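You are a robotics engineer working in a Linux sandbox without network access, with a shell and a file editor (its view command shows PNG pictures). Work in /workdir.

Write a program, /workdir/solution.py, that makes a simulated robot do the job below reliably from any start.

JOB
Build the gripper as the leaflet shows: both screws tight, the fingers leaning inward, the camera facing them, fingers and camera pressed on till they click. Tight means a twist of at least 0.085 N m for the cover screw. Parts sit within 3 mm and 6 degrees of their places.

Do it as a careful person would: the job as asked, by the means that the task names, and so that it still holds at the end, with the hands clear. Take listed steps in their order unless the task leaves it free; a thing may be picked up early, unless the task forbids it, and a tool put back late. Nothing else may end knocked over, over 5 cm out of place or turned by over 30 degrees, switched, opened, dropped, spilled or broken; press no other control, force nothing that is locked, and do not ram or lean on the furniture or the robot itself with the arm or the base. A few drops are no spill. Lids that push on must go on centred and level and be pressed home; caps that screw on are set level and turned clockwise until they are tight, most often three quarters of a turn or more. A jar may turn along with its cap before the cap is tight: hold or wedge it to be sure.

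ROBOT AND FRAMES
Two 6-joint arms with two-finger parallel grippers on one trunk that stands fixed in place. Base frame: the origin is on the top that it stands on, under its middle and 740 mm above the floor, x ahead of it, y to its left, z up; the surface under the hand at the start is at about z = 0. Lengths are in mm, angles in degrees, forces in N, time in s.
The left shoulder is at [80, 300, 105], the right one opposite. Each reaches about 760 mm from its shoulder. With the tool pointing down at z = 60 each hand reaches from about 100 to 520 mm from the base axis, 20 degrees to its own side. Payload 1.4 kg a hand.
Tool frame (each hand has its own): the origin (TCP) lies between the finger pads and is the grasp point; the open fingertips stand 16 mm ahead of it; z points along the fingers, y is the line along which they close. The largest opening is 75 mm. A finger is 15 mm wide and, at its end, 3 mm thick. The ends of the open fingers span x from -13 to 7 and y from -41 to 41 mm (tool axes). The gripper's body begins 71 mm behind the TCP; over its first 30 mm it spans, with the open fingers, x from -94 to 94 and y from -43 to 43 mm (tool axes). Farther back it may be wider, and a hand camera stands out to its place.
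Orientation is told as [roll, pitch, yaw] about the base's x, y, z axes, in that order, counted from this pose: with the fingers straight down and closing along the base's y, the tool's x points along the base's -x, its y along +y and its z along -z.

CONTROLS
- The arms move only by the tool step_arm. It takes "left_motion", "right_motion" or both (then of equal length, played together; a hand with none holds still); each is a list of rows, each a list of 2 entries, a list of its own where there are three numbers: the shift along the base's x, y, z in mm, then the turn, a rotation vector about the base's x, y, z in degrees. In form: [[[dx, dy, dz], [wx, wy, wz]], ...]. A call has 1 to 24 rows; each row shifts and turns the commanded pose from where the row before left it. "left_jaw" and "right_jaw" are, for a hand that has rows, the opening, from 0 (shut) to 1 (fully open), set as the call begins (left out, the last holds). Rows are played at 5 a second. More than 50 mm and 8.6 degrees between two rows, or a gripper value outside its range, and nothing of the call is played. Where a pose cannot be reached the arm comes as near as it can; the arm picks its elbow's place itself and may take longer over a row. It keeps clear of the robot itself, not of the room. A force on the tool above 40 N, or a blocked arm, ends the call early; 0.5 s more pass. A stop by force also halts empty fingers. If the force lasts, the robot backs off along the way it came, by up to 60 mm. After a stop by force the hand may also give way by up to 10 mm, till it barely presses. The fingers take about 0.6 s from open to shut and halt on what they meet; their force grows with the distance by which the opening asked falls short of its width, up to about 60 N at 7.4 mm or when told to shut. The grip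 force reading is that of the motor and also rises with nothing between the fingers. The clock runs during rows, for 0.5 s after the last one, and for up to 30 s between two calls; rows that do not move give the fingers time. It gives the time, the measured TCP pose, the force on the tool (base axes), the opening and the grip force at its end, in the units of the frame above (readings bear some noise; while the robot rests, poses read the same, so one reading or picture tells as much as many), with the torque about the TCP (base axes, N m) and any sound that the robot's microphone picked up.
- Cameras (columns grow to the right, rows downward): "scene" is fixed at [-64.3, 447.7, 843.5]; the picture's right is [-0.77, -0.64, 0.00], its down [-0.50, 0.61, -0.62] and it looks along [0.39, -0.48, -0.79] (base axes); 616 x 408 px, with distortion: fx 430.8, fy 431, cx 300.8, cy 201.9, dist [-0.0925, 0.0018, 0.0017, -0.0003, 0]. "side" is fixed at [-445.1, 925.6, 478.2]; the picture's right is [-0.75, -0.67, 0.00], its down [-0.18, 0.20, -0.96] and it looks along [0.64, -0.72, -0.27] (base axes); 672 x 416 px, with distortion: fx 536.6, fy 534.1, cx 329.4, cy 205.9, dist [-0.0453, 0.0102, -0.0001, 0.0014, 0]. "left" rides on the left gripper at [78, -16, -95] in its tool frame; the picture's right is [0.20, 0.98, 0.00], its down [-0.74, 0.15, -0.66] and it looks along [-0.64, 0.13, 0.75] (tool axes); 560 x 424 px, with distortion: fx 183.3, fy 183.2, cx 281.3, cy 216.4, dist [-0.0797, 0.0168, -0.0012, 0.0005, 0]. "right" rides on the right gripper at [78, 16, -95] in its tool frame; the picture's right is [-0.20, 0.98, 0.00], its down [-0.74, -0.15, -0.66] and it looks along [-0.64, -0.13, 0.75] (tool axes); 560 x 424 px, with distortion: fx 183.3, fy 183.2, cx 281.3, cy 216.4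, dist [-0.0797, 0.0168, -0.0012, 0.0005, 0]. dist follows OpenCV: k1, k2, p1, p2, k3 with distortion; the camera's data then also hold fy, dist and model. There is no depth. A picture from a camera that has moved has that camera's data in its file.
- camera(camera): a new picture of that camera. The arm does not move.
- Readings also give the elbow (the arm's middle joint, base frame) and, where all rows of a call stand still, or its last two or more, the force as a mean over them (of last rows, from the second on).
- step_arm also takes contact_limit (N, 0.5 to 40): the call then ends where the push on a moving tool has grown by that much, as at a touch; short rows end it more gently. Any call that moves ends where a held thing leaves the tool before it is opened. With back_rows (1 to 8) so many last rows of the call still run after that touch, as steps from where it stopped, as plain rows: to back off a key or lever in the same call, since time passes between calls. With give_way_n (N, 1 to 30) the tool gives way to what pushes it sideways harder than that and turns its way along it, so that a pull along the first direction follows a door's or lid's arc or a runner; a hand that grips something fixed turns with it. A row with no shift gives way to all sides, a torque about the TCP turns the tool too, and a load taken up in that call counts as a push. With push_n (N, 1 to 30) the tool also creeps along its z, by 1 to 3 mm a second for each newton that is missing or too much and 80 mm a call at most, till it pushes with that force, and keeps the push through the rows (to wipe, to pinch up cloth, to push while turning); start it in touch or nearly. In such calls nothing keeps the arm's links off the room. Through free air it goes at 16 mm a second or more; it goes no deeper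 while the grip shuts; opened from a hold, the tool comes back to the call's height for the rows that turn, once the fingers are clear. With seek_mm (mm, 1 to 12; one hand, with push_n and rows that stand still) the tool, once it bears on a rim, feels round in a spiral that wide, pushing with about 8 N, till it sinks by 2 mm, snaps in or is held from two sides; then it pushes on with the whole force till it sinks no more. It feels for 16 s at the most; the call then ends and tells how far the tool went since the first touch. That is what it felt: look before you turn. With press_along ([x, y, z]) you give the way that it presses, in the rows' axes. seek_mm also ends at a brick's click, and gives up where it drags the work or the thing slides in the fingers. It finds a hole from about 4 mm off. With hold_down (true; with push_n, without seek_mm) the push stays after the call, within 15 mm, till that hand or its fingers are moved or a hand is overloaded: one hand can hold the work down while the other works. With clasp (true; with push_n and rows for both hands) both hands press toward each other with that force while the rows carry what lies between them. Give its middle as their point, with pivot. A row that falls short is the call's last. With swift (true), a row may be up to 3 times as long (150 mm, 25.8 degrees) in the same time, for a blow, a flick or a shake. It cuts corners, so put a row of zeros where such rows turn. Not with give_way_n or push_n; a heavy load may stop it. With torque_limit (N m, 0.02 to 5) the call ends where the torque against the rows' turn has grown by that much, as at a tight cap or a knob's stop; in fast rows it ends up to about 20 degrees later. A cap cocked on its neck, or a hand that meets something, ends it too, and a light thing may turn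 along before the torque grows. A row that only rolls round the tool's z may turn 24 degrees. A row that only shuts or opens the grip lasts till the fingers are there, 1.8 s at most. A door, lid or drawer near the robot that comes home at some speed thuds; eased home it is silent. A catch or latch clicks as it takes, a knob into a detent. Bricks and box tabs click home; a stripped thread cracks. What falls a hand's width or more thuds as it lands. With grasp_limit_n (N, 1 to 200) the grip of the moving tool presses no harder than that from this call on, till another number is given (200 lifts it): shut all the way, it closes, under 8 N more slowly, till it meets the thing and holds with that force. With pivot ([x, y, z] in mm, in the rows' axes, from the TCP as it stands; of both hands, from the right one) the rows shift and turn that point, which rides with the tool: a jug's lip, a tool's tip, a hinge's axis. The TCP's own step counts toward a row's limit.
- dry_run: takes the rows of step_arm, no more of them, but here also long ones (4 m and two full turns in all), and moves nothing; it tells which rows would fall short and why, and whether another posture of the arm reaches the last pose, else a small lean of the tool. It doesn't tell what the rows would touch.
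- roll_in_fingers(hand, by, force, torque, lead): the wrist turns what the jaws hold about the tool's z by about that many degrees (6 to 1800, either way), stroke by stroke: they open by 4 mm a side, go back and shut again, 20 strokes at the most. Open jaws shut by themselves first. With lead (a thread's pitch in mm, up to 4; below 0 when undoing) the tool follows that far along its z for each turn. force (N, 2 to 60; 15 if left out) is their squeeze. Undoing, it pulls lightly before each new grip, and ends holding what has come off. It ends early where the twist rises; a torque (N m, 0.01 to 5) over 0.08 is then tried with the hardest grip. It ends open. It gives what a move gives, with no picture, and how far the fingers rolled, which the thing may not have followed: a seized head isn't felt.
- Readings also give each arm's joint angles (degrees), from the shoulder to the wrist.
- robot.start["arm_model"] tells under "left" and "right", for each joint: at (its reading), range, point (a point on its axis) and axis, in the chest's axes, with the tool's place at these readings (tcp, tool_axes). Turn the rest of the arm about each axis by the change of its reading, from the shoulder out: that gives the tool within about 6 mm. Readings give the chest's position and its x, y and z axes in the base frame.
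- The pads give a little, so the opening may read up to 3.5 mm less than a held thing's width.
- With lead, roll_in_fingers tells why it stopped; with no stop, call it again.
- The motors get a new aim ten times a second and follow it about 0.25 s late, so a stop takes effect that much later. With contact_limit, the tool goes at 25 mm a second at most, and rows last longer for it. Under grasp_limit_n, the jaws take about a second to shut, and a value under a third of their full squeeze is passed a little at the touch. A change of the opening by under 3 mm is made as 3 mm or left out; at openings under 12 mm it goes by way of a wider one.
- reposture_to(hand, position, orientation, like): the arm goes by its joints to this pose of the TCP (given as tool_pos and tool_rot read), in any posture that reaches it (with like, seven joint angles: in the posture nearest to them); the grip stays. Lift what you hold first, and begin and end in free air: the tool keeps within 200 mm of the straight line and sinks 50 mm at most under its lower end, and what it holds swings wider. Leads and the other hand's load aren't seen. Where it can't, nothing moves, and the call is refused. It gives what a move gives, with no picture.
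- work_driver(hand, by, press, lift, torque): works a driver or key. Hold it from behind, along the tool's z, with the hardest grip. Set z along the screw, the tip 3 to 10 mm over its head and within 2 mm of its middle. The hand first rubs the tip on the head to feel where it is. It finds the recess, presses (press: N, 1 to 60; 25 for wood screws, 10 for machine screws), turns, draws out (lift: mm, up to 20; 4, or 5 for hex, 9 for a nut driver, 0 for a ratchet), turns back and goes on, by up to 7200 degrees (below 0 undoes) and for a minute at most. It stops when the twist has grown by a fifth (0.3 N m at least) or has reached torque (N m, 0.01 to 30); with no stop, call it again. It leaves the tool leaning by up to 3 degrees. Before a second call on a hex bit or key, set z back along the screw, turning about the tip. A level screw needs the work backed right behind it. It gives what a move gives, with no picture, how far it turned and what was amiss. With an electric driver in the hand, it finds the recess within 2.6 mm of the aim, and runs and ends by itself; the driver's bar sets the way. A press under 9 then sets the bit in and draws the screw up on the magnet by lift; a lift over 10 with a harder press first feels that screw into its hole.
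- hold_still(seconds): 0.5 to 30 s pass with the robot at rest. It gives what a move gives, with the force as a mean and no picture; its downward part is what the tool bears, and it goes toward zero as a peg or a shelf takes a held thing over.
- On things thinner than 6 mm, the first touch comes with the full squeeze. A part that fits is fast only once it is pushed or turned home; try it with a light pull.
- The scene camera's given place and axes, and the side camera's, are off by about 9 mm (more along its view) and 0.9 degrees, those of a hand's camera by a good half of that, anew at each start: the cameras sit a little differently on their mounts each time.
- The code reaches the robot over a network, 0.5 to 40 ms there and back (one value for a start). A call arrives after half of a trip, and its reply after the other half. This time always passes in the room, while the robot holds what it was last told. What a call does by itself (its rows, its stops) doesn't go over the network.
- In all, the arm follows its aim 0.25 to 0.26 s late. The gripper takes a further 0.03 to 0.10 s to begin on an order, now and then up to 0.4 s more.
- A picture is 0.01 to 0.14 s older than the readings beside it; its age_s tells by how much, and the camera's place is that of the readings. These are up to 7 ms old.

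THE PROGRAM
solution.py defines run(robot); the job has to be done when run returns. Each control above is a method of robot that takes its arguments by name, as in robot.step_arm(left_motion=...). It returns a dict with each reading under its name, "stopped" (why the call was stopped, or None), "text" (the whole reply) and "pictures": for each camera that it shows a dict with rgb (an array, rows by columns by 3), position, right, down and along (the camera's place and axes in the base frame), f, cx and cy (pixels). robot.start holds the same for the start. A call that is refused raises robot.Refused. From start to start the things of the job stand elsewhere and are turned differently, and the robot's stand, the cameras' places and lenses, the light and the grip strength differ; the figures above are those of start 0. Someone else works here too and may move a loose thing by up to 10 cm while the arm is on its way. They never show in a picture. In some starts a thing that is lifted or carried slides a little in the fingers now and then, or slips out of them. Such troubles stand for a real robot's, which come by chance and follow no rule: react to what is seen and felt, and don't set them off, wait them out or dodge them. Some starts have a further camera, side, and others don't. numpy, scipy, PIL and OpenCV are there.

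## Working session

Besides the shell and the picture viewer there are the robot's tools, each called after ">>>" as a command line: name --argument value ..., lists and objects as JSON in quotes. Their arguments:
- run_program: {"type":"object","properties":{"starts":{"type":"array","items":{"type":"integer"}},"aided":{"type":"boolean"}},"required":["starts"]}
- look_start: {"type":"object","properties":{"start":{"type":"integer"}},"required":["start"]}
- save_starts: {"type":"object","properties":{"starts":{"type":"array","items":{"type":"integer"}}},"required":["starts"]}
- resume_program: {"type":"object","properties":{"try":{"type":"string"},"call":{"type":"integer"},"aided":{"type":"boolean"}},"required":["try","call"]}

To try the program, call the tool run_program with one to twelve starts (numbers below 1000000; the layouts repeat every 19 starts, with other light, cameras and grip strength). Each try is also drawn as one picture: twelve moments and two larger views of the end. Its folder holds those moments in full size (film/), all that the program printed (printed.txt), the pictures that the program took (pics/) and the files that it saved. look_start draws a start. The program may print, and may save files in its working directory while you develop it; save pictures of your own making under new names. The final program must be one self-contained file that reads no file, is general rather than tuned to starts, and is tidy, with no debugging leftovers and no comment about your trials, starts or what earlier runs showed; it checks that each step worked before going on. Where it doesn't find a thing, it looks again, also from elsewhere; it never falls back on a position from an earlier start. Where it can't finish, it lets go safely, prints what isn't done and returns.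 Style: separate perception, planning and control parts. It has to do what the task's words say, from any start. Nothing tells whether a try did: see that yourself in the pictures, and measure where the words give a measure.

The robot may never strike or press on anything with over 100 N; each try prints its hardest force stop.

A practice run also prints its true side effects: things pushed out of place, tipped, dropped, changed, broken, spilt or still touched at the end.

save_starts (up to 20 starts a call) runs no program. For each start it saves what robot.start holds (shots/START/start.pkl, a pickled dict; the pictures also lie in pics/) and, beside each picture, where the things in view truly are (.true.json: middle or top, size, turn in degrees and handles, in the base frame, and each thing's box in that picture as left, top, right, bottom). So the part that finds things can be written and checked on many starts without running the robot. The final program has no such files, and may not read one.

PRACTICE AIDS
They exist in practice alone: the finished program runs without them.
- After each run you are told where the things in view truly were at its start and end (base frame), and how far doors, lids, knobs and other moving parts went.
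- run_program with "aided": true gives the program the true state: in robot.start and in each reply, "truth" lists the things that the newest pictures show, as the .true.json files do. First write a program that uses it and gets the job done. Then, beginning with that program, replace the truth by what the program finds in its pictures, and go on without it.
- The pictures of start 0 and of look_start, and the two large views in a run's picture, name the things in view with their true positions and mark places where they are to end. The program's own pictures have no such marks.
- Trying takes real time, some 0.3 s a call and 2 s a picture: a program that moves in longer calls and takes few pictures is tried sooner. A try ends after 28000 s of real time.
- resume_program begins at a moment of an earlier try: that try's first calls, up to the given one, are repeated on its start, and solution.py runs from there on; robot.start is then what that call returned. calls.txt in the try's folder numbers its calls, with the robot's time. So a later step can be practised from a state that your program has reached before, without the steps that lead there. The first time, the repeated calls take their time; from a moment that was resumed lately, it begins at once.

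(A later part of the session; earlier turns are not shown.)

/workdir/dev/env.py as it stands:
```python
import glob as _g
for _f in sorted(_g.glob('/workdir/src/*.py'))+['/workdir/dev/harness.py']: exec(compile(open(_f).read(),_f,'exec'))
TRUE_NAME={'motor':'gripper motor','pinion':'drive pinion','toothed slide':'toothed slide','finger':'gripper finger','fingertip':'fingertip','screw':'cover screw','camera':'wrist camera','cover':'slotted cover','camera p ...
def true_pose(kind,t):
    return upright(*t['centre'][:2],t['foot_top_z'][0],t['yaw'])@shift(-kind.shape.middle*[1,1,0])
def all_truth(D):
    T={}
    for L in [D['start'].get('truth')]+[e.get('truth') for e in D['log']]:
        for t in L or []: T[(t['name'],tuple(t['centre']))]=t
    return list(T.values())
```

View /tmp/a.png

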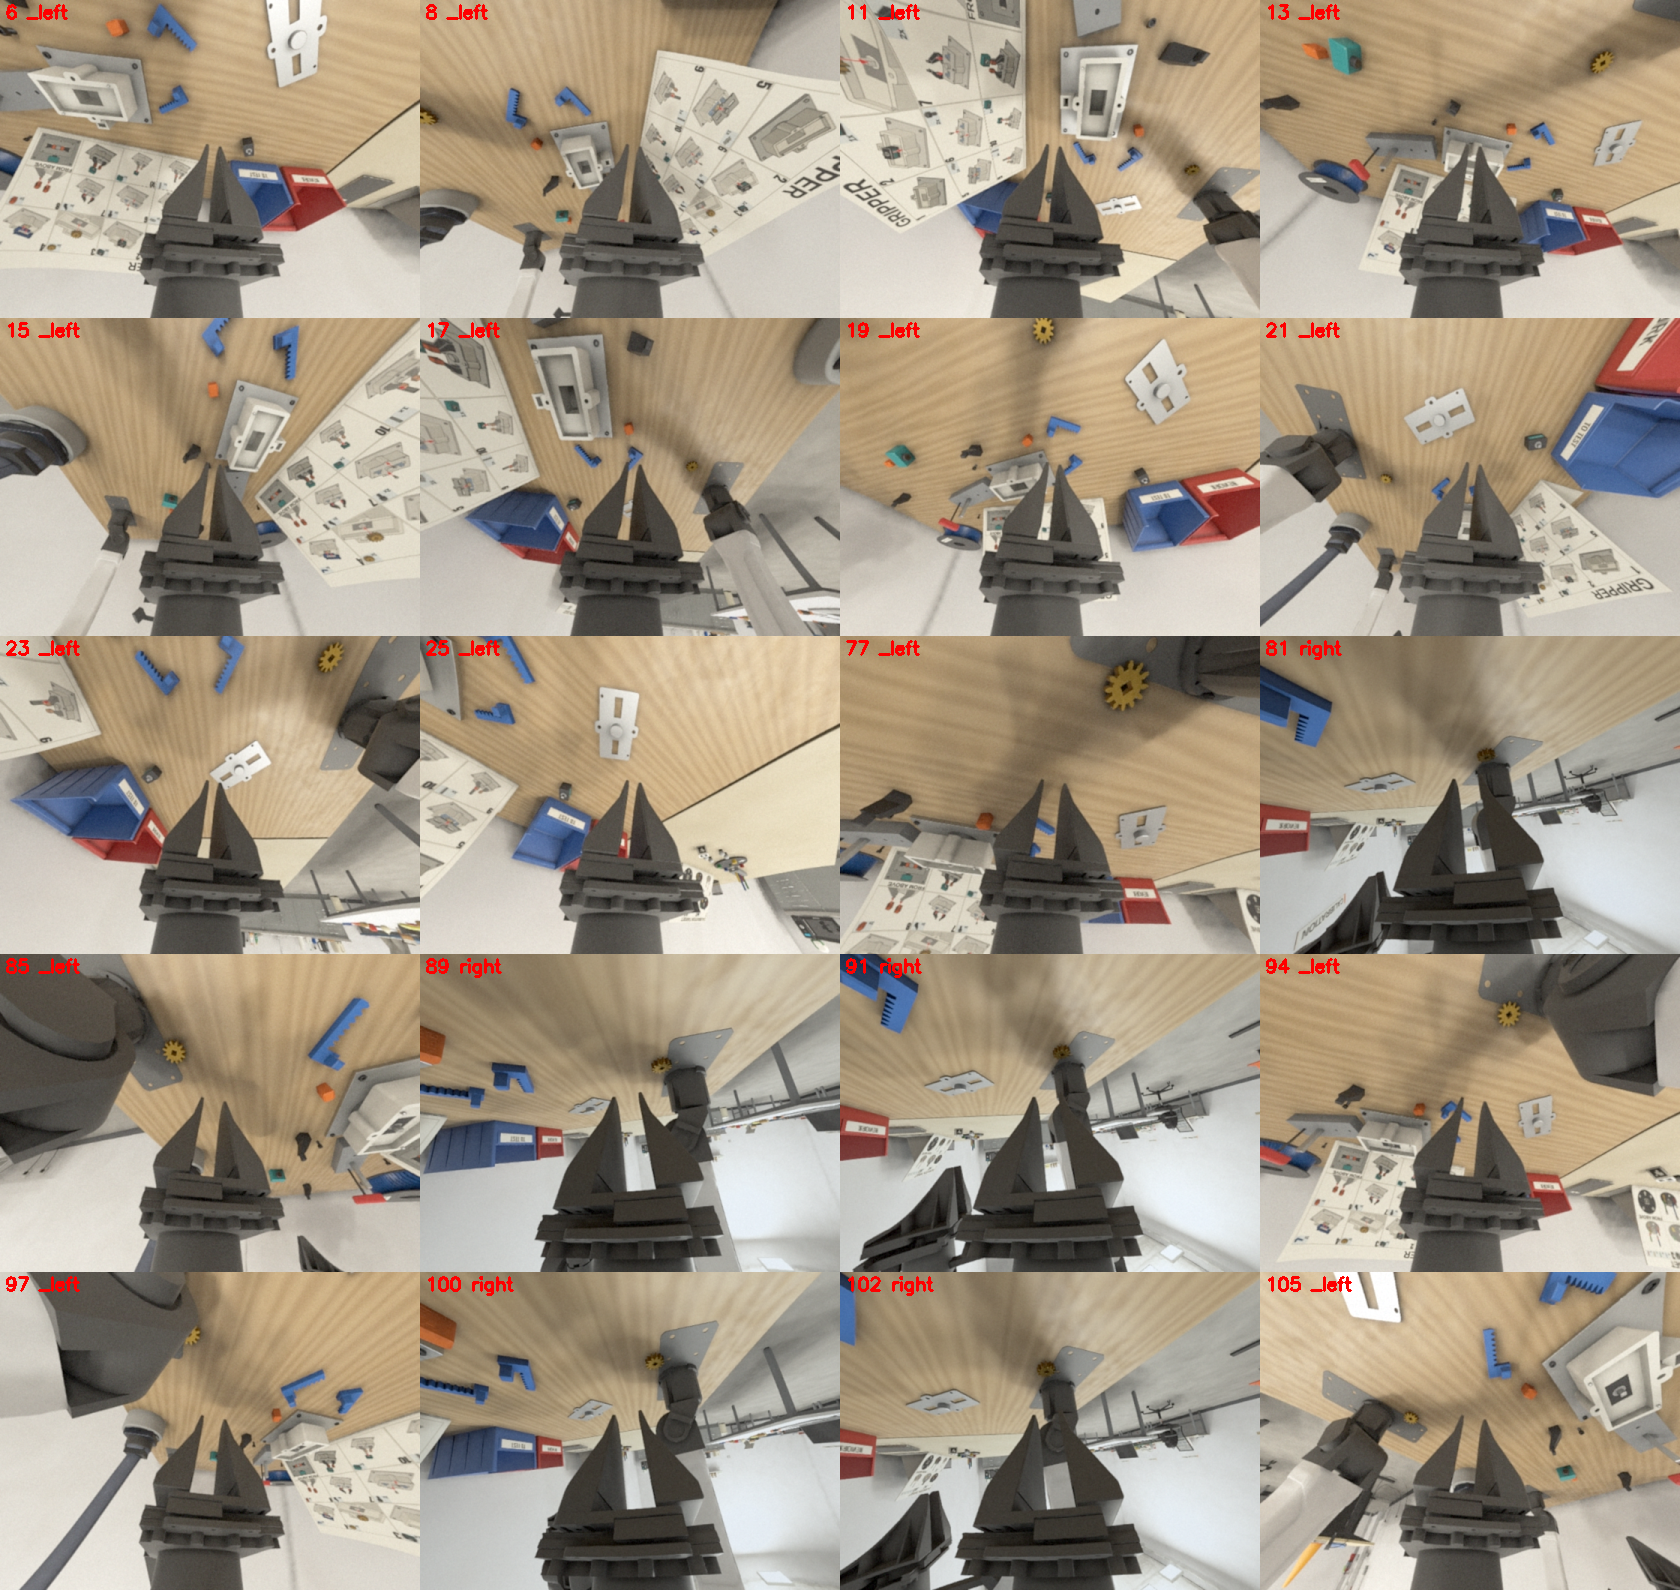

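```bash
cd /workdir; cat src/g_scene.py
```

```text
# ----------------------------------------------------------------------------
# Perception: finding and following the things on the table
# ----------------------------------------------------------------------------

CELL = 3.0
TABLE = np.stack(np.meshgrid(np.arange(-150, 720, CELL), np.arange(-620, 620, CELL), indexing="ij"), -1)


def colour_share(pictures, colour, height, masking=()):
    """For each cell of the table at that height, the share of the unmasked views that see that colour there."""
    votes, total = 0, 0.05
    for picture in pictures:
        points = apply(picture.view, np.dstack([TABLE, np.broadcast_to(height, TABLE.shape[:2])])).astype(np.float32)
        pixels, distance = picture.project(points).astype(np.float32), norm(points, axis=2)
        weight = cv2.remap(picture.clear() * (1 - picture.silhouettes(masking, 1)), pixels, None, cv2.INTER_NEAREST)
        weight = weight * (points[..., 2] > 30) * ramp((inv(picture.view)[2, 3] - height) / distance, 0.25, 0.6)
        weight *= np.minimum(1, (280 / distance) ** 2)
        found, wood = (cv2.remap(picture.colour(c), pixels, None, cv2.INTER_LINEAR) for c in (colour, WOOD))
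        votes = votes + weight * found
        total = total + weight * (0.2 + 0.8 * np.minimum(found + wood, 1))
    return (votes / total).astype(np.float32)


def blurred(cells, radius):
    return cv2.GaussianBlur(cells, (0, 0), max(radius / CELL, 0.5))


def turns_of(kind, step):
    return np.arange(0, kind.period, step) if kind.period else [0.0]


@dataclass
class Sighting:
    """A pose that a thing may have, how well the pictures agree with it, and how much of them it explains.

    It is clear if no other pose explains nearly as much.
    """
    pose: np.ndarray
    merit: float
    evidence: float
    clear: bool = True


AIM_DOUBT = spread(0.5, 0.5, 0.5, 0.3, 0.3, 0.3)
SLIDES = np.array([[x, 0, z, 0, turn, 0] for x, z, turn in (
    (0, 0, 0), (0, 0, 12), (0, 0, -12), (0, 0, 6), (0, 0, -6), (6, 0, 0), (-6, 0, 0), (0, 6, 0), (0, -6, 0))], float)


class Scene:
    """What is known of the table, and the ways of learning more from pictures."""

    def __init__(self, start):
        self.belief = Belief(start)
        self.pictures = []

    def all(self, kind):
        return [thing for thing in self.belief.things if thing.kind is kind]

    @property
    def housing(self):
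        return self.all(HOUSING)[0]

    def occluders(self, picture, but=None):
        found = picture.own_hand()
        for thing in self.belief.things:
            if thing is not but:
                found.append((thing.kind.shape, self.belief.seen(thing, picture)[0]))
        return found

    def bared(self, eye, points, but=None):
        """Which of the points no thing on the table hides from there."""
        bare = np.ones(len(points), bool)
        for thing in self.belief.things:
            if thing is not but and not thing.hand:
                into = inv(thing.pose)
                bare &= ~thing.kind.shape.hides(apply(into, eye), apply(into, points), 2)
        return bare

    def see_own_hand(self, picture):
        """Learns how the camera sits on the hand from the fingers that it shows."""
        predict = partial(self.belief.seen_hand, picture.hand)
        expected, slope = predict()
        jaws = Shape.joined([(jaw, shift([0, side * picture.openings[picture.hand] / 2, 0]))
                             for side, jaw in JAWS.items()]).finish(1.5)
        doubt = slope @ self.belief.cov @ slope.T
        starts = [shift([0, 0, depth * np.sqrt(doubt[0, 0] / 25)]) @ expected for depth in (0, -8, 8)]
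        fits = [fit_shape(picture, jaws, expected, doubt, [(PALM, start)], start) for start in starts]
        fit = max(filter(None, fits), key=lambda fit: fit.agreement, default=None)
        if fit and fit.agreement > 0.6:
            self.belief.absorb(predict, fit.pose, fit.information, fit.pull)
        self.belief.aim(picture)
        return fit

    def follow(self, thing, picture, start=None):
        """Takes in what a picture tells of a thing, if it shows it about where it should be."""
        self.belief.moved(picture.hand, picture.postures[picture.hand])
        self.belief.aim(picture)
        if thing.hand:
            start = self.notice_slide(thing, picture)
        predict = partial(self.belief.seen, thing, picture)
        expected, slope = predict()
        fit = fit_shape(picture, thing.kind.shape, expected, slope @ self.belief.cov @ slope.T,
                        self.occluders(picture, thing), start)
        if not fit or fit.quality < 0.95 or (fit.bare < 0.3 and not thing.fitted):
            return None
        if self.belief.surprise(predict, fit.pose, fit.information) > 6:
            return None
        self.belief.absorb(predict, fit.pose, fit.information, fit.pull)
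        self.belief.aim(picture)
        return fit

    def take_bearings(self, picture):
        """Learns where the hand is from the housing, or else from the cover on it."""
        return any(self.follow(mark, picture) for mark in [self.housing] + [c for c in self.all(COVER) if c.fitted])

    def seeds(self, kind, pictures, floor, ground=0.0):
        """Places that have this kind's colour and about its size, and around which there is floor."""
        size = kind.shape.high - kind.shape.low
        radius, merit = np.sqrt(size[0] * size[1]) / 2, 0
        masking = [thing for thing in self.belief.things if not thing.hand and kind is not HOUSING
                   and (kind.colour == PALE or thing.kind.colour != PALE)]
        for height in (8, size[2]) if kind is POST else (min(0.6 * size[2], 15) if radius < 25 else 4,):
            share = colour_share(pictures, kind.colour, ground + height, masking)
            merit = np.maximum(merit, blurred(share, 0.55 * radius) - blurred(share, 1.2 * radius + 6))
        merit *= ramp(blurred(floor, radius + 10), 0.1, 0.3)
        peaks = (merit == cv2.dilate(merit, np.ones((7, 7)))) & (merit > 0.07)
        return TABLE[peaks][np.argsort(-merit[peaks])]

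    def views_of(self, point, colour, pictures, count=3):
        """The pictures that show that colour at that point best, from different sides."""
        choices = []
        for picture in pictures:
            seen = apply(picture.view, point)
            pixel = picture.project(seen)
            if picture.shows(seen, 12):
                around = pixel + np.mgrid[-4:5, -4:5].reshape(2, -1).T
                clear, coloured = (sample(image, around).mean() for image in (picture.clear(), picture.colour(colour)))
                shown = clear * min(1, 0.1 + 8 * coloured)
                toward = unit(inv(picture.view)[:3, 3] - point)
                choices.append([shown * ramp(toward[2], 0.2, 0.5) / norm(seen), toward, picture])
        chosen = []
        while len(chosen) < count and choices:
            merit, toward, picture = choices.pop(int(np.argmax([choice[0] for choice in choices])))
            if merit < 1 / 900:
                break
            chosen.append(picture)
            for choice in choices:
                choice[0] *= 0.6 + 0.4 * ramp(norm(choice[1] - toward), 0, 0.6)
        return chosen

    def guesses(self, kind, poses, reach, views, others):
        """Each of the poses slid over the table to where it suits the views best, the best first."""
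        step = max(1.2, reach / 8)
        steps = np.arange(-int(reach / step), int(reach / step) + 1) * step
        grid = np.stack(np.meshgrid(steps, steps, indexing="ij"), -1)
        found = []
        for pose in poses:
            total = 0
            for picture in views:
                outline = Outline(picture, kind.shape, picture.view @ pose, others[picture], most=120)
                moved = np.tensordot(grid, [outline.flow(pose[k, :3]) for k in (0, 1)], 1)
                gap = max(1.3, step * picture.focal[0] / norm(outline.pose[:3, 3]))
                score = outline.colour_score(moved, gap) + (outline.edge_score(moved) if step < 2 else 0)
                total = total + (score + cv2.dilate(score, np.ones((3, 3)))) / 2
            best = np.unravel_index(total.argmax(), total.shape)
            found.append((total[best] / len(views), shift([*grid[best], 0]) @ pose))
        return sorted(found, key=lambda guess: -guess[0])

    def judge(self, kind, pose, views, others, doubts):
        """Fits a guess to all the views, once for each doubt; gives its merit, its weight of evidence and its new pose."""
        for sigmas in doubts:
            doubt = level_spread(kind, pose, *sigmas)
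            fits = {view: fit_shape(view, kind.shape, view.view @ pose, doubt, others[view]) for view in views}
            fits = {view: fit for view, fit in fits.items() if fit}
            information, pull = np.linalg.inv(doubt), np.zeros(6)
            for view, fit in fits.items():
                trust = np.linalg.inv(np.eye(6) / max(fit.merit * fit.bare, 1e-3) + fit.information @ AIM_DOUBT)
                information = information + trust @ fit.information
                pull = pull + trust @ (fit.pull + fit.information @ as_step(inv(view.view @ pose) @ fit.pose))
            pose = pose @ nudge(np.linalg.solve(information, pull))
        if self.intrudes(kind, pose):
            return Sighting(pose, 0, 0)
        merit = sum(fit.merit * fit.bare for fit in fits.values()) / (sum(fit.bare for fit in fits.values()) + 0.3)
        return Sighting(pose, merit, merit * sum(fit.agreement * fit.length for fit in fits.values()) ** 0.4)

    def identify(self, kind, place, pictures, rests, doubts, count=3):
        """The likeliest pose of such a thing, lying in one of the rests near that place."""
        shape, large = kind.shape, kind.shape.radius > 60
        views = self.views_of(place + min(shape.middle[2], 14) * EZ, kind.colour, pictures, count)
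        if not views:
            return Sighting(shift(place), 0, 0)
        others = {picture: self.occluders(picture) for picture in views}
        step = 7.5 if large or kind is PINION else 15
        poses = [upright(*place, turn) @ kind.lying(up) for up in rests
                 for turn in (turns_of(kind, step) if abs(up[2]) > 0.99 else range(0, 360, 15))]
        for reach in (30, 30, 10) if large else (30, 8) if kind is POST else (4 + 0.25 * shape.radius,):
            guesses = self.guesses(kind, poses, reach, views, others)
            poses = [pose for _, pose in guesses[:4 + 4 * len(rests)]]
        chosen = []
        for score, pose in guesses:
            if len(chosen) < 2 + len(rests) and score > max(0.08, 0.6 * guesses[0][0]) and all(
                    kind.unlike(pose, other) > 20 for other in chosen):
                chosen.append(pose)
        found = [self.judge(kind, pose, views, others, doubts) for pose in chosen]
        best, *rivals = sorted(found, key=lambda sighting: -sighting.evidence) or [Sighting(shift(place), 0, 0)]
        best.clear = not any(rival.evidence > 0.8 * best.evidence and kind.unlike(rival.pose, best.pose) > 20
                             for rival in rivals)
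        return best

    def housing_fit(self, view, place):
        """The housing as one picture shows it near that place, however far the arm may err."""
        poses = [upright(*place, 0, turn) for turn in turns_of(HOUSING, 7.5)]
        guesses = self.guesses(HOUSING, poses, 30, [view], {view: view.own_hand()})[:3]
        for aside, (_, pose) in itertools.product([(0, 0), *disc(36, sides=6)], guesses):
            start = view.view @ shift([*aside, 0]) @ pose
            fit = fit_shape(view, HOUSING.shape, start, spread(9, 9, 8, 3, 3, 4), view.own_hand())
            if fit and fit.agreement > 0.78 and fit.score > 0.5:
                return fit
        return None

    def locate_housing(self, hand):
        """Finds the housing in one hand's pictures, which also tells how that arm errs."""
        pictures = [picture for picture in self.pictures if picture.hand == hand]
        seeds = self.seeds(HOUSING, pictures, colour_share(pictures, WOOD, 0))[:3]
        for seed in [known.pose[:2, 3] for known in self.all(HOUSING)] + list(seeds):
            fits = [(view, self.housing_fit(view, seed)) for view in self.views_of(np.array([*seed, 30]), PALE, pictures, 4)]
            fits = sorted(((view, fit) for view, fit in fits if fit), key=lambda entry: -entry[1].score * entry[1].bare)
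            log("housing", hand, [(fit.agreement, fit.score) for _, fit in fits])
            if fits and not self.all(HOUSING):
                pose = inv(fits[0][0].view) @ fits[0][1].pose
                self.belief.add(HOUSING, upright(*pose[:2, 3], 0, yaw_of(pose)), spread(30, 30, 0.05, 0.02, 0.02, 5))
            if any(self.follow(self.housing, view, fit.pose) for view, fit in fits):
                for picture in sorted(pictures, key=lambda picture: norm(apply(picture.view, self.housing.pose[:3, 3]))):
                    self.follow(self.housing, picture)
                for picture in self.pictures:
                    self.belief.aim(picture)
                return True
        return False

    def boxes(self, but=None):
        return Boxes([(thing.pose, *corners) for thing in self.belief.things
                      if not thing.hand and thing is not but for corners in thing.kind.boxes])

    def taken(self, point, margin=3, but=None):
        """Whether a point lies in a known thing on the table."""
        return self.boxes(but).gap(np.array([[*point, margin]]))[0] < 0

    def intrudes(self, kind, pose):
        """Whether such a thing would lie in a known one of its kind; a screw, in the housing's plate or its bolts."""
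        solids = [(thing.pose, *corners) for thing in self.all(kind) if not thing.hand for corners in kind.boxes]
        solids += [(self.housing.pose, *corners) for corners in PLATE if kind is SCREW]
        cores = np.c_[apply(pose, np.mean(kind.boxes, 1)), np.ones(len(kind.boxes))]
        return bool(solids) and Boxes(solids).gap(cores).min() < 0

    def ground(self, places, bearers):
        """The height of what a thing would lie on at each of the places, if those kinds can bear it."""
        height = np.zeros(places.shape[:-1])
        for thing in self.belief.things:
            if thing.kind in bearers and not thing.hand and thing.standing:
                local = (places - thing.pose[:2, 3]) @ thing.pose[:2, :2]
                for low, high in thing.kind.boxes:
                    over = ((local > low[:2]) & (local < high[:2])).all(-1) & (np.prod((high - low)[:2]) > 410)
                    height = np.where(over, np.maximum(height, thing.pose[2, 3] + high[2]), height)
        return height

    def search(self, kind):
        """Adds the things of this kind that stand on the table or on the housing's plate; gives the places of faint ones."""
        floor = colour_share(self.pictures, WOOD, 0)
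        if kind is SCREW:
            floor[norm(TABLE - self.housing.pose[:2, 3], axis=2) < 100] = 1
        seeds = self.seeds(kind, self.pictures, floor)
        places = [place for place in np.c_[seeds, np.minimum(self.ground(seeds, [HOUSING]), 8)]
                  if not self.taken(place + 3 * EZ, 0)]
        doubt = (4, 4, 1, 0.3, 0.3, 4) if kind.shape.radius > 60 else (1.5, 1.5, 1, 0.3, 0.3, 6)
        found = [self.identify(kind, place, self.pictures, [EZ], [doubt]) for place in places[:40 if kind is SCREW else 8]]
        self.debug = [(round(s.merit, 2), s.pose[:2, 3].round().tolist()) for s in found]
        for sighting in sorted(found, key=lambda sighting: -sighting.merit):
            pose = upright(*sighting.pose[:2, 3], 8 * (sighting.pose[2, 3] > 4), yaw_of(sighting.pose))
            if sighting.merit > (0.12 if kind is PINION else 0.2) and len(self.all(kind)) < kind.count and not self.taken(
                    apply(pose, kind.boxes[0].mean(0)), 0):
                thing = self.belief.add(kind, pose, spread(3, 3, 0.1, 0.1, 0.1, 5))
                thing.clear = sighting.clear
                for picture in self.views_of(apply(pose, kind.boxes[0].mean(0)), kind.colour, self.pictures, 4):
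                    self.follow(thing, picture)
        return [sighting.pose[:3, 3] for sighting in sorted(found, key=lambda sighting: -sighting.merit)
                if sighting.merit > 0.12 and not self.taken(apply(sighting.pose, kind.centre), 5)]

    def bearers(self, kind):
        return [HOUSING] + [other for other in (HOLDER, COVER, RACK) if other is not kind]

    def suspects(self, kind, pictures, possible):
        """Where a thing of this kind may lie in any way, the likeliest first, among the possible places."""
        ground = self.ground(TABLE, self.bearers(kind))
        seeds = self.seeds(kind, pictures, np.maximum(colour_share(pictures, WOOD, 0), ground > 0), ground)
        places = [place for place in np.c_[seeds, self.ground(seeds, self.bearers(kind))]
                  if not self.taken(place + 3 * EZ, 0) and possible(place)]
        doubts = [(3, 3, 3, 10, 10, 8), (1.5, 1.5, 1.5, 5, 5, 4)]
        found = [self.identify(kind, place, pictures, kind.rests, doubts) for place in places[:20 if kind is SCREW else 7]]
        self.debug = [(round(s.merit, 2), s.pose[:3, 3].round().tolist()) for s in sorted(found, key=lambda s: -s.merit)[:4]]
        least = {BLACK: 0.22, DARK: 0.18, PALE: 0.2}.get(kind.colour, 0.04)
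        return sorted((sighting for sighting in found if sighting.merit > least), key=lambda sighting: -sighting.merit)

    def recognise(self, kind, pose, pictures):
        """How a thing lies that is thought to have about that pose, by pictures from close by."""
        place = apply(pose, kind.shape.middle)[:2]
        grounds = np.unique(self.ground(place + np.vstack([[0, 0], disc(12, sides=6)]), self.bearers(kind)).round())
        doubts = [(3, 3, 3, 10, 10, 8), (1.5, 1.5, 1.5, 5, 5, 4), (0.7, 0.7, 0.7, 1.5, 1.5, 1.5)]
        best = self.judge(kind, pose, pictures, {picture: self.occluders(picture) for picture in pictures}, doubts)
        for rests in (kind.rests, directions(30)):
            found = [self.identify(kind, np.r_[place, ground], pictures, rests, doubts, len(pictures)) for ground in grounds]
            best = max(best, *found, key=lambda sighting: sighting.evidence)
            if not 0.1 < best.merit < 0.35:
                break
        return best

    def reconsider(self, thing, pictures):
        """Replaces a thing's pose by what pictures from close by show, if they show such a thing."""
        for picture in pictures:
            self.belief.aim(picture)
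        self.belief.things.remove(thing)
        sighting = self.recognise(thing.kind, thing.pose, pictures)
        self.belief.things.append(thing)
        log("recognised", thing.kind.name, sighting.merit, sighting.clear, sighting.pose[2, :3], apply(sighting.pose, thing.kind.shape.middle))
        if sighting.merit < {SCREW: 0.17, PINION: 0.22, POST: 0.25}.get(thing.kind, 0.3):
            return False
        pose = footed(thing.kind, sighting.pose @ thing.kind.alignment(sighting.pose, np.eye(4)), thing.pose[:3, 3])
        self.belief.reset(thing, pose, level_spread(thing.kind, pose, 2, 2, 2, 3, 3, 3))
        thing.clear = True
        for picture in pictures:
            self.follow(thing, picture)
        return True

    def notice_slide(self, thing, picture):
        """Gives up what is known of how a held thing sits in the fingers, if it has plainly slid."""
        expected, slope = self.belief.seen(thing, picture)
        doubt, others = slope @ self.belief.cov @ slope.T, self.occluders(picture, thing)
        into = adjoint(inv(thing.pose) @ shift([0, 0, 8]))
        stayed = fit_shape(picture, thing.kind.shape, expected, doubt, others)
        if not stayed or stayed.quality > 1.25:
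            return None
        most, slid = 0.15, None
        for twist, handicap, starts in (0.5, 0, SLIDES), (3, 0.1, SLIDES[:3]):
            slide = into @ spread(4, 0.3, 4, twist, 10, twist) @ into.T
            for start in starts:
                fit = fit_shape(picture, thing.kind.shape, expected, doubt + slide, others, expected @ nudge(into @ start))
                if fit and fit.quality > 1.08:
                    gain = fit.quality - stayed.quality - handicap - 0.012 * norm(as_step(inv(stayed.pose) @ fit.pose)[3:])
                    if gain > most:
                        most, slid = gain, (fit.pose, slide)
        if slid:
            log("SLID", stayed.quality, most, as_step(thing.pose @ inv(expected) @ slid[0] @ inv(thing.pose)))
            self.belief.loosen(thing, slid[1])
        return slid and slid[0]

    def find_post(self, pictures):
        """The post stands in the holder, on the side of the key with the red handle."""
        def redness(pose):
            top = apply(pose, [62, 0, 100])
            views = self.views_of(top, RED, pictures)
            return sum(sample(view.colour(RED), view.project(apply(view.view, [top])))[0] for view in views)

        holder = self.all(HOLDER)[0]
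        self.belief.relabel(holder, max(HOLDER.likenesses, key=lambda turn: redness(holder.pose @ turn)))
        key, post = (self.belief.add(kind, holder.pose @ shift(place), spread(9, 9, 9, 9, 9, 9))
                     for kind, place in SOCKETS.items())
        for thing, play in (key, [1, 1, 1, 1, 1, 5]), (post, [0.7, 0.7, 0.3, 0.5, 0.5, 1.5]):
            self.belief.assume(partial(self.belief.relative, thing, holder, None), shift(SOCKETS[thing.kind]), play)
        post.company = holder, key
        for picture in self.views_of(apply(post.pose, [0, 0, 60]), PALE, pictures):
            self.follow(post, picture)
```

```bash
cd /workdir; grep -n "class Boxes" -A32 src/*.py; grep -n "^import\|^from" src/*.py; grep -n "\.rgb\|_maps" src/*.py dev/harness.py; grep -ln "dry_run" dev/*.py runs/*/solution.py | head; grep -n "236" -r dev/*.py keep/*.py NOTES* 2>/dev/null | cut -c1-200 | head; cat dev/sub.py; cat dev/wrapper_solution.py; sed -n 1,100p dev/harness.py
```

```text
src/d_arm.py:134:class Boxes:
src/d_arm.py-135-    """Obstacles as boxes, each given by a pose and two opposite corners."""
src/d_arm.py-136-
src/d_arm.py-137-    def __init__(self, boxes):
src/d_arm.py-138-        self.into = np.array([inv(pose @ shift(np.add(low, high) / 2)) for pose, low, high in boxes], np.float32)
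src/d_arm.py-139-        self.half = np.array([np.subtract(high, low) / 2 for _, low, high in boxes], np.float32)
src/d_arm.py-140-
src/d_arm.py-141-    def gap(self, balls):
src/d_arm.py-142-        """Distance of each ball from the nearest box."""
src/d_arm.py-143-        centres = balls[..., :3].reshape(-1, 3).astype(np.float32)
src/d_arm.py-144-        local = (centres @ self.into[:, :3, :3].reshape(-1, 3).T).reshape(len(centres), -1, 3) + self.into[:, :3, 3]
src/d_arm.py-145-        beyond = np.abs(local) - self.half
src/d_arm.py-146-        outside = np.maximum(beyond, 0)
src/d_arm.py-147-        distance = np.sqrt(np.einsum("nbk,nbk->nb", outside, outside)) + np.minimum(beyond.max(2), 0)
src/d_arm.py-148-        return distance.min(1).reshape(balls.shape[:-1]) - balls[..., 3]
src/d_arm.py-149-
src/d_arm.py-150-
src/d_arm.py-151-def gap_to_segment(balls, a, b):
src/d_arm.py-152-    """Distance of balls (postures by balls) from one segment for each posture."""
src/d_arm.py-153-    span, offset = (b - a)[:, None], balls[..., :3] - a[:, None]
src/d_arm.py-154-    t = np.clip((offset * span).sum(2) / (span * span).sum(2), 0, 1)
src/d_arm.py-155-    return norm(offset - t[..., None] * span, axis=2) - balls[..., 3]
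src/a_geometry.py:6:import copy
src/a_geometry.py:7:import itertools
src/a_geometry.py:8:from dataclasses import dataclass
src/a_geometry.py:9:from functools import cached_property, partial
src/a_geometry.py:11:import cv2
src/a_geometry.py:12:import numpy as np
src/a_geometry.py:13:from scipy import ndimage
src/a_geometry.py:14:from scipy.spatial import ConvexHull
src/a_geometry.py:15:from scipy.spatial.transform import Rotation
src/e_vision.py:23:        self.rgb = data["rgb"].astype(np.float32)
src/e_vision.py:24:        self.size = np.array(self.rgb.shape[1::-1])
src/e_vision.py:29:        self._maps = {}
src/e_vision.py:46:        if colour not in self._maps:
src/e_vision.py:47:            smooth = cv2.GaussianBlur(self.rgb, (0, 0), 0.7)
src/e_vision.py:66:            self._maps.update({name: value.astype(np.float32) for name, value in maps.items()})
src/e_vision.py:67:        return self._maps[colour]
src/e_vision.py:71:        if "slopes" not in self._maps:
src/e_vision.py:72:            smooth = cv2.GaussianBlur(self.rgb, (0, 0), 0.9)
src/e_vision.py:74:            self._maps["slopes"] = np.dstack([(gx * gx).sum(2), (gx * gy).sum(2), (gy * gy).sum(2)])
src/e_vision.py:75:        return self._maps["slopes"]
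src/e_vision.py:84:        if "clear" not in self._maps:
src/e_vision.py:85:            covered = np.zeros(self.rgb.shape[:2], np.uint8)
src/e_vision.py:92:            self._maps["clear"] = 1 - cv2.dilate(covered, np.ones((7, 7))).astype(np.float32)
src/e_vision.py:93:        return self._maps["clear"]
src/e_vision.py:97:        covered = np.zeros(self.rgb.shape[:2], np.uint8)
src/e_vision.py:178:        profile = sum(cv2.remap(self.picture.rgb, (line + k * beside).astype(np.float32), None, cv2.INTER_CUBIC,
dev/harness.py:29:            d=dict(o.__dict__); d['rgb']=d['rgb'].astype(np.uint8); d['_maps']={}
dev/harness.py:34:def _set(self,d): self.__dict__.update(d); self.rgb=self.rgb.astype(np.float32)
dev/harness.py:60:    im=cv2.warpAffine((255*(picture.rgb/255)**.7).astype(np.uint8),M,(size,size),flags=cv2.INTER_CUBIC)
runs/004_start0/solution.py
runs/036_start4/solution.py
dev/tidy1.py:81:sub('i_plan.py','''        boxes += [(shift(belief.arm(side).foot), *box(98, width, 0, top)) for side in HANDS for width, top in ((236, 56), (150, 74))]''',
dev/tidy1.py:83:                  for side in HANDS for width, top in ((236, 56), (150, 74))]''')
keep/v2.py:1651:                  for side in HANDS for width, top in ((236, 56), (150, 74))]
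keep/v3.py:1675:                  for side in HANDS for width, top in ((236, 56), (150, 74))]
keep/v4.py:1695:                  for side in HANDS for width, top in ((236, 56), (150, 74))]
def sub(f,a,b):
    f='/workdir/src/'+f; t=open(f).read(); assert t.count(a)==1,(f,a,t.count(a)); open(f,'w').write(t.replace(a,b))
def between(f,a,z,b):
    "replace from a up to (not including) z; z=None: to the end"
    f='/workdir/src/'+f; t=open(f).read(); assert t.count(a)==1,(f,a,t.count(a)); i=t.index(a); j=len(t) if z is None else t.index(z,i+len(a)); open(f,'w').write(t[:i]+b+t[j:])
import sys; sys.path.insert(0,'/workdir/dev')
from env import *
def run(robot):
    drive(robot,Builder.build)
"dev harness: exec'd after the src files"
import pickle,time,os,json,sys
np.set_printoptions(suppress=True,linewidth=170,precision=2)
T0=time.time()
class Spy:
    "counts calls, keeps truth"
    def __init__(s,robot,n=0): s._r=robot; s.wait={}; s.n=n; s.start=robot.start; s.Refused=robot.Refused; s.truth=None; s.all=[(0,robot.start.get('truth') or [])] if robot.start else []
    def __getattr__(s,k):
        f=getattr(s._r,k)
        def g(**a):
            t0=time.time(); r=f(**a); s.n+=1; s.wait[k]=round(s.wait.get(k,0)+time.time()-t0,1)
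            odd={k:v for k,v in r.items() if v and not k.startswith(('left_','right_','left joints','right joints','chest','text','truth','time_s','pictures','taken'))}
            if odd: print('  !',s.n,odd)
            if r.get('truth'):
                s.truth=r['truth']; s.all.append((s.n,r['truth']))
            return r
        return g
def _shared():
    S={k:v for k,v in globals().items() if isinstance(v,(Kind,type)) and k[0].isalpha() and getattr(v,'__module__',None)==Kind.__module__}
    return S
class _P(pickle.Pickler):
    def persistent_id(s,o):
        if isinstance(o,Spy): return 'robot'
        if isinstance(o,(Kind,type)):
            for k,v in s.sh.items():
                if v is o: return k
    def reducer_override(s,o):
        if isinstance(o,Picture):
            d=dict(o.__dict__); d['rgb']=d['rgb'].astype(np.uint8); d['_maps']={}
            return object.__new__,(Picture,),d
        return NotImplemented
class _U(pickle.Unpickler):
    def persistent_load(s,k): return s.robot if k=='robot' else globals()[k]
def _set(self,d): self.__dict__.update(d); self.rgb=self.rgb.astype(np.float32)
Picture.__setstate__=_set
def save(o,name):
    with open(name,'wb') as f: p=_P(f); p.sh=_shared(); p.dump(o)
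def load(name,robot=None):
    with open(name,'rb') as f: u=_U(f); u.robot=robot; return u.load()
def checkpoint(b,name):
    if "take_stock" in b.__dict__: return
    n=b.rig.robot.n; b.truths=b.rig.robot.all if name in('survey','stock') else None; save((n,b),f'ck_{name}.pkl'); print(f'== {name}: call {n}, t={b.rig.reading["time_s"]} real {time.time()-T0:.0f} cpu {time.process_time():.0f} wait {b.rig.robot.wait}')
def resume(robot,path):
    spy=Spy(robot); spy.n,b=load(path,spy)
    b.__dict__.setdefault('lost',[]); b.__dict__.setdefault('strayed',set()); b.__dict__.setdefault('misleading',[]); b.planner.__dict__.setdefault('attempts',[])
    for a in b.arms.values(): a.__dict__.setdefault('shut',False)
    if not isinstance(b.lost,list): b.lost=[b.lost]
    if b.seats:
        old={s.name:s.thing for s in b.seats}; b.seats=leaflet(b.scene.all(HOUSING)[0])
        for s in b.seats: s.thing=old.get(s.name)
        if 'todo' in b.__dict__: b.todo={n:f for n,f in b.steps() if n in b.todo}
        else: b.todo={n:f for n,f in b.steps() if not any(n.endswith('the '+d) for d in b.done)}
    return b
def overlay(b,picture,things,centre=None,half=45,size=450,draw=True):
    "zoomed crop with believed outlines"
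    B=b.belief; B.aim(picture)
    c=apply(B.seen(things[0],picture)[0],things[0].kind.shape.middle) if centre is None else apply(picture.view,centre)
    uv=picture.project(c); r=half*picture.focal[0]/c[2]; k=size/(2*r)
    M=np.array([[k,0,size/2-k*uv[0]],[0,k,size/2-k*uv[1]]])
    im=cv2.warpAffine((255*(picture.rgb/255)**.7).astype(np.uint8),M,(size,size),flags=cv2.INTER_CUBIC)
    for i,t in enumerate(things if draw else []):
        o=Outline(picture,t.kind.shape,B.seen(t,picture)[0],b.scene.occluders(picture,t))
        for p in o.pixel@M[:,:2].T+M[:,2]: cv2.circle(im,tuple(np.round(p*8).astype(int)),6,[(255,0,0),(0,255,0),(255,255,0),(255,0,255)][i%4],-1,cv2.LINE_AA,3)
    return im
def sheet(ims,cols,out='/tmp/a.png'):
    h=max(i.shape[0] for i in ims); w=max(i.shape[1] for i in ims); W=np.zeros((-(-len(ims)//cols)*h,cols*w,3),np.uint8)
    for k,i in enumerate(ims): W[k//cols*h:k//cols*h+i.shape[0],k%cols*w:k%cols*w+i.shape[1]]=i
    cv2.imwrite(out,W[...,::-1])
def sd(b,thing,other):
    p,s=b.belief.relative(thing,other,b.rig.postures); return np.sqrt(np.diag(s@b.belief.cov@s.T))
def _f(x):
    if isinstance(x,Grip): return f"G({yaw_of(x.base):.0f},w{x.width},lip{x.lip:.0f})"
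    if isinstance(x,(float,np.floating)): return f'{x:.2f}'
    if isinstance(x,np.ndarray): return '['+' '.join(_f(v) for v in x)+']'
    if isinstance(x,(list,tuple)): return '('+','.join(_f(v) for v in x)+')'
    return str(x)
def log(*a): print(*map(_f,a),flush=True)
SNAPS=[]
def snap(b,things,half=None):
    SNAPS.append(overlay(b,b.picture,things,half=half or things[0].kind.shape.radius+15,size=330))
    k=(len(SNAPS)-1)//12; sheet(SNAPS[12*k:],4,f'ov{k}.png')
def truly(b,kind):
    H=upright(*b.scene.all(HOUSING)[0].pose[:2,3],0,yaw_of(b.scene.all(HOUSING)[0].pose))
    log('truth',[(as_step(inv(H)@true_pose(kind,t))[[0,1,2,5]],{k:v for k,v in t.items() if k not in('name','centre','yaw','size','foot_top_z','box')}) for t in b.rig.robot.truth or [] if t['name']==TRUE_NAME[kind.name]])

def truth_of(b,thing):
    "true minus believed middle (base axes), yaw, tilt true/believed"
    P=b.belief.located(thing,b.rig.postures)[0]; c=apply(P,thing.kind.shape.middle)
    T=[t for t in b.rig.robot.truth or [] if t['name']==TRUE_NAME[thing.kind.name]]
    if not T: return 'T-'
    t=min(T,key=lambda t:norm(np.array(t['centre'])-c)); d=np.array(t['centre'])-c
    dy=wrap(t['yaw']-yaw_of(P),thing.kind.period) if thing.kind.period else 0
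    return f"T[{d[0]:.1f} {d[1]:.1f} {d[2]:.1f} y{dy:.0f} t{t['tilt']}/{angle_between(P[:3,2],EZ):.0f}]"
def drive(robot,job,ck=None):
    "run job(b) with the log in a file; print only the gist"
    import contextlib,traceback
    with open('log.txt','w',buffering=1) as f, contextlib.redirect_stdout(f):
        b=resume(robot,ck) if ck else Builder(Spy(robot))
        try: job(b); print('* FINISHED')
        except Exception as e:
```

```bash
cd /workdir; cat src/j_control.py; grep -l "robot itself\|its own\|self-coll\|clear of" runs/*/log.txt runs/*/printed.txt 2>/dev/null | head -20
```

```text
# ----------------------------------------------------------------------------
# Control
# ----------------------------------------------------------------------------

FULL_OPENING = 75.0


class Trouble(Exception):
    """A step did not work out."""


class Hopeless(Exception):
    """Trying again would be of no use."""


class Rig:
    """The robot's newest readings, and its cameras."""

    def __init__(self, robot, belief):
        self.robot, self.belief = robot, belief
        self.postures, self.openings = {}, {}
        self.note(robot.start)

    def note(self, reading):
        self.reading = reading
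        for hand in HANDS:
            self.postures[hand] = self.belief.posture(reading, hand)
            self.openings[hand] = reading[hand + "_opening"]

    def picture(self, hand, reply=None):
        reply = reply or self.robot.camera(camera=hand)
        picture = Picture(reply["pictures"][hand], hand, dict(self.postures), dict(self.openings))
        self.belief.moved(hand, picture.postures[hand])
        self.belief.aim(picture)
        return picture


class Arm:
    """Moves one arm by its joints, and makes up for their softness and friction."""
    STIFFNESS = np.radians([80, 80, 80, 10, 10, 10])
    FRICTION = np.array([0.2, 0.34, 0.32, 0.27, 0.28, 0.22])

    def __init__(self, rig, hand):
        self.rig, self.hand, self.chain = rig, hand, rig.belief.chains[hand]
        self.aim, self.sounds = self.posture, []
        self.sag, self.sag_doubt = np.zeros(6), 0.1
        self.stiff, self.shut = False, False

    @property
    def posture(self):
        return self.rig.postures[self.hand]

    @property
    def opening(self):
        return self.rig.openings[self.hand]

    @property
    def true(self):
        return self.rig.belief.arm(self.hand)

    @property
    def pose(self):
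        return self.true.pose(self.posture)

    @property
    def force(self):
        reading = self.rig.reading
        return np.array(reading.get(self.hand + "_mean force", reading[self.hand + "_contact_force"]))

    @property
    def held_back(self):
        """Whether the tool trails far behind its aim and strains toward it."""
        return norm((self.true.pose(self.aim - self.sag) - self.pose)[:3, 3]) > 10 and norm(self.force) > 8

    def play(self, aims, rest=0, opening=None, **options):
        """Plays one row for each aim, and some still ones; tells whether a torque limit ended them."""
        aims = [self.aim, *aims]
        aims = aims[:1] + [aim for a, b in zip(aims, aims[1:]) for aim in np.linspace(a, b, self.rows_for(a, b) + 1)[1:]]
        aims += aims[-1:] * rest
        if opening is not None:
            self.shut = opening == 0
            options[self.hand + "_jaw"] = float(np.clip(opening / FULL_OPENING, 0, 1))
        for first in range(0, len(aims) - 1, 24):
            batch = aims[first:first + 25]
            poses = self.chain.links(batch)[0]
            rows = [[(b[:3, 3] - a[:3, 3]).round(5).tolist(), rotvec(b[:3, :3] @ a[:3, :3].T).round(5).tolist()]
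                    for a, b in zip(poses, poses[1:])]
            try:
                reply = self.rig.robot.step_arm(**{self.hand + "_motion": rows}, **options)
            except self.rig.robot.Refused as refusal:
                raise Trouble(f"the {self.hand} arm refused a move: {refusal}") from refusal
            self.rig.note(reply)
            self.sounds += [sound for sound in ("snap", "click") if sound in str(reply.get("heard"))]
            stopped = reply["stopped"] or next((key for key in reply if "out of reach" in key), None)
            if stopped:
                self.aim, self.sag_doubt = self.posture, 0.3
                if "torque" in stopped:
                    return True
                raise Trouble(f"the {self.hand} arm fell short: {stopped}")
            self.aim = batch[-1]
        return False

    def rows_for(self, start, goal):
        a, b = self.chain.links([start, goal])[0]
        return int(max(norm(b[:3, 3] - a[:3, 3]) / 48, norm(rotvec(b[:3, :3] @ a[:3, :3].T)) / 8.4)) + 1

    def eased(self, start, goal, pace):
        """Aims from start to goal that begin and end gently and go at most pace mm a row."""
        poses = self.chain.links(np.linspace(start, goal, 13))[0]
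        length = max(max(norm(b[:3, 3] - a[:3, 3]) / pace, norm(rotvec(b[:3, :3] @ a[:3, :3].T)) / 8)
                     for a, b in zip(poses, poses[1:])) * 12
        if length < 1:
            return [goal] * bool(length > 1e-6)
        count = int(length) + 3
        steps = np.minimum(np.minimum(np.arange(count) + 0.7, count - np.arange(count) - 0.3), 2)
        return list(start + (goal - start) * (np.cumsum(steps) / steps.sum())[:, None])

    def drag(self, lead):
        """How far friction keeps the joints behind an aim that led them by so much."""
        return self.FRICTION * np.tanh(lead / 0.5)

    def learn_sag(self, before):
        """Notes where the joints hang in free air, after a move from that posture."""
        self.sag_doubt += 0.001 + (0.02 * norm(self.posture - before)) ** 2
        gain = self.sag_doubt / (self.sag_doubt + 0.025)
        self.sag = self.sag + gain * (self.aim - self.posture - self.drag(self.aim - self.sag - before) - self.sag)
        self.sag_doubt *= 1 - gain

    def aim_for(self, posture, start):
        """The aim that brings the joints from start to that posture in free air."""
        lead = posture - start
        for _ in range(4):
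            lead = posture - start + self.drag(lead)
        return start + self.sag + lead

    def travel(self, path, opening=None, pace=40):
        stops = [self.posture]
        for posture in path:
            if np.abs(posture - stops[-1]).max() > 1e-3:
                stops.append(posture)
        ends = [self.aim] + [self.aim_for(b, a) for a, b in zip(stops, stops[1:])]
        self.play([aim for a, b in zip(ends, ends[1:]) for aim in self.eased(a, b, pace)], 1, opening)
        self.learn_sag(stops[max(len(stops) - 2, 0)])

    def solve(self, goal):
        (posture,), (room,) = self.true.solve(goal, self.posture)
        if room < 0.3:
            raise Trouble(f"the {self.hand} arm cannot reach that far")
        return posture

    def toward(self, goal):
        """One move toward a pose in free air."""
        before = self.posture
        aims = self.eased(self.aim, self.aim_for(self.solve(goal), before), 12)
        self.play(aims, int(not aims))
        self.learn_sag(before)

    def miss(self, goal, point):
        """By how much a point of the tool, and the tool's axes, fall short of a goal."""
        pose = self.pose
        return np.r_[apply(goal, point) - apply(pose, point), rotvec(goal[:3, :3] @ pose[:3, :3].T)]

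    def settle(self, goal, within=1.0, point=(0, 0, 10)):
        """Moves toward a pose again and again, until a point of the tool lies close to where it should.

        If the tool stays above it, something bears it, and the joints have not been hanging free.
        """
        sag = self.sag
        for _ in range(6):
            self.toward(goal)
            miss = self.miss(goal, point)
            if norm(miss[:2]) < within and abs(miss[2]) < max(within, 0.8) and norm(miss[3:]) < 0.6 + 0.3 * within:
                return
        if miss[2] < -1.5:
            self.sag = sag

    def strain(self, force, point, torque=(0, 0, 0)):
        """How far the joints' aims must lead them for the tool to exert a force at a point."""
        rates = self.true.rates(self.posture, point)
        return (np.degrees(rates[:, :3]) @ force / 1000 + rates[:, 3:] @ torque) / self.STIFFNESS

    def slide(self, poses, rest=1, **options):
        """Leads the tool through poses, one a row, without minding whether it can follow."""
        postures, room = self.true.solve(poses, self.posture)
        if room.min() < 0:
            raise Trouble(f"the {self.hand} arm cannot reach that far")
        lead = self.aim_for(postures[-1], self.posture) - postures[-1]
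        return self.play(list(postures + lead), rest, **options)

    def rise(self, height):
        """Goes straight up, gently at first, and no farther than the joints allow."""
        start = self.pose
        poses = np.array([shift([0, 0, height * share]) @ start for share in (0.07, 0.17, 0.33, 0.53, 0.75, 0.92, 1)])
        poses = poses[self.true.solve(poses, self.posture)[1] > 0.5]
        if len(poses):
            self.slide(poses)

    def creep(self, way, distance):
        """Moves a short distance that way against a light resistance, bit by bit."""
        start = self.pose
        for lead in np.arange(0, 4, 0.3):
            self.slide([shift((distance + lead) * way) @ start])
            log("creep", lead, (self.pose - start)[:3, 3], self.force)
            if (self.pose - start)[:3, 3] @ way > distance - 0.15:
                break
        self.relax()

    def twist_through(self, tools):
        """Turns what the jaws hold through these poses; tells up to which one, and the torque (N m) against it there."""
        stopped = self.slide(tools[1:len(tools) - 4 * self.stiff], 0, torque_limit=0.2)
        reached = int(np.argmax((tools[:, :3, :3] * self.pose[:3, :3]).sum((1, 2))))
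        self.stiff = stopped or self.rig.reading[self.hand + "_moment"][2] > 0.12
        if not self.stiff or reached + 4 >= len(tools):
            return reached, 0.0
        twists = []
        for reached in range(reached + 1, reached + 5):
            self.slide(tools[reached:reached + 1], 0)
            twists.append(self.rig.reading[self.hand + "_moment"][2])
        log("twists", reached, twists)
        return reached, np.mean(twists[1:])

    def push(self, pose, force, point, rest=2, pace=6):
        """Holds the tool at a pose and presses downward at a point of it."""
        aim = self.solve(pose) + self.sag + self.strain(-force * EZ, apply(pose, point))
        self.play(self.eased(self.aim, aim, pace), rest)

    def relax(self):
        """Ends all pushing where the tool stands."""
        self.play(self.eased(self.aim, self.posture + self.sag, 10), 1)

    def jaws(self, opening, rows=2, **options):
        self.play([], rows, opening, **options)
        return self.opening
```

```bash
cd /workdir; cat runs/036_start4/solution.py | head -60; head -c 3500 runs/036_start4/printed.txt; head -c 2500 runs/036_start4/log.txt
```

```text
import sys; sys.path.insert(0,'/workdir/dev')
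from env import *
def run(robot):
    B=Belief(robot.start); ch=B.chains['right']; arm=B.arm('right'); lens=B.mounts['right'][:3,3]; rng=np.random.default_rng(0)
    P0=read_pose(robot.start,'right'); out=[]; t0=time.time()
    while len(out)<120 and time.time()-t0<150:
        a=rng.uniform(-40,100); R=tool_axes(a+rng.uniform(-120,120),rng.choice([-42,-35,-28,-20,-10,2,20,38]))
        d=np.array([np.cos(np.radians(a)),np.sin(np.radians(a)),0]); z=rng.uniform(10,40)
        T=np.array([frame(R,ch.foot+d*r+z*EZ) for r in np.arange(260,60,-5)])
        q,room=ch.solve(T); tools,pts,_=arm.links(q); hb=hand_balls(75,lens)
        G=gap_to_segment(carried(tools,hb),np.broadcast_to(arm.foot,pts[:,1].shape),pts[:,1]); g=G.min(1)
        U=gap_to_segment(carried(tools,hb),pts[:,1],pts[:,2]).min(1)
        k=np.flatnonzero((g<95)&(g>15)&(room>1))
        if len(k)<8 or g[k[0]]<80 or g[k[-1]]>48: continue
        k=k[:20]; way=[P0,shift([0,0,60])@T[k[0]],*T[k]]
        rows=[[(b[:3,3]-a[:3,3]).tolist(),rotvec(b[:3,:3]@a[:3,:3].T).tolist()] for a,b in zip(way,way[1:])]
        r=robot.dry_run(right_motion=rows)
        if len(out)<4: print(r['text'])
        out.append((r['text'],q[k],g[k],U[k],G[k].argmin(1),T[k]))
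    save(out,'dry.pkl'); save(B,'B.pkl'); print(len(out),time.time()-t0)
every row is in reach
right hand would fall short: row 1, 2, 3, 4, 5, 6, 7, 8, 9, 10, 11, 12, 13, 14, 15, 16, 17, 18, 19, 20 (row 1: the arm would meet the robot's body; short by 51.0 mm and 27.0 degrees; no clear posture reaches the last pose from here)
right hand would fall short: row 13, 14, 15, 16, 17, 18, 19, 20, 21 (row 13: the arm would meet the robot's body; short by 4.0 mm and 0.0 degrees; no clear posture reaches the last pose from here)
right hand would fall short: row 7, 8, 9, 10, 11, 12, 13, 14, 15, 16, 17, 18 (row 7: the arm would meet the robot's body; short by 6.0 mm and 0.0 degrees; no clear posture reaches the last pose from here)
120 43.67590689659119head: cannot open 'runs/036_start4/log.txt' for reading: No such file or directory
```

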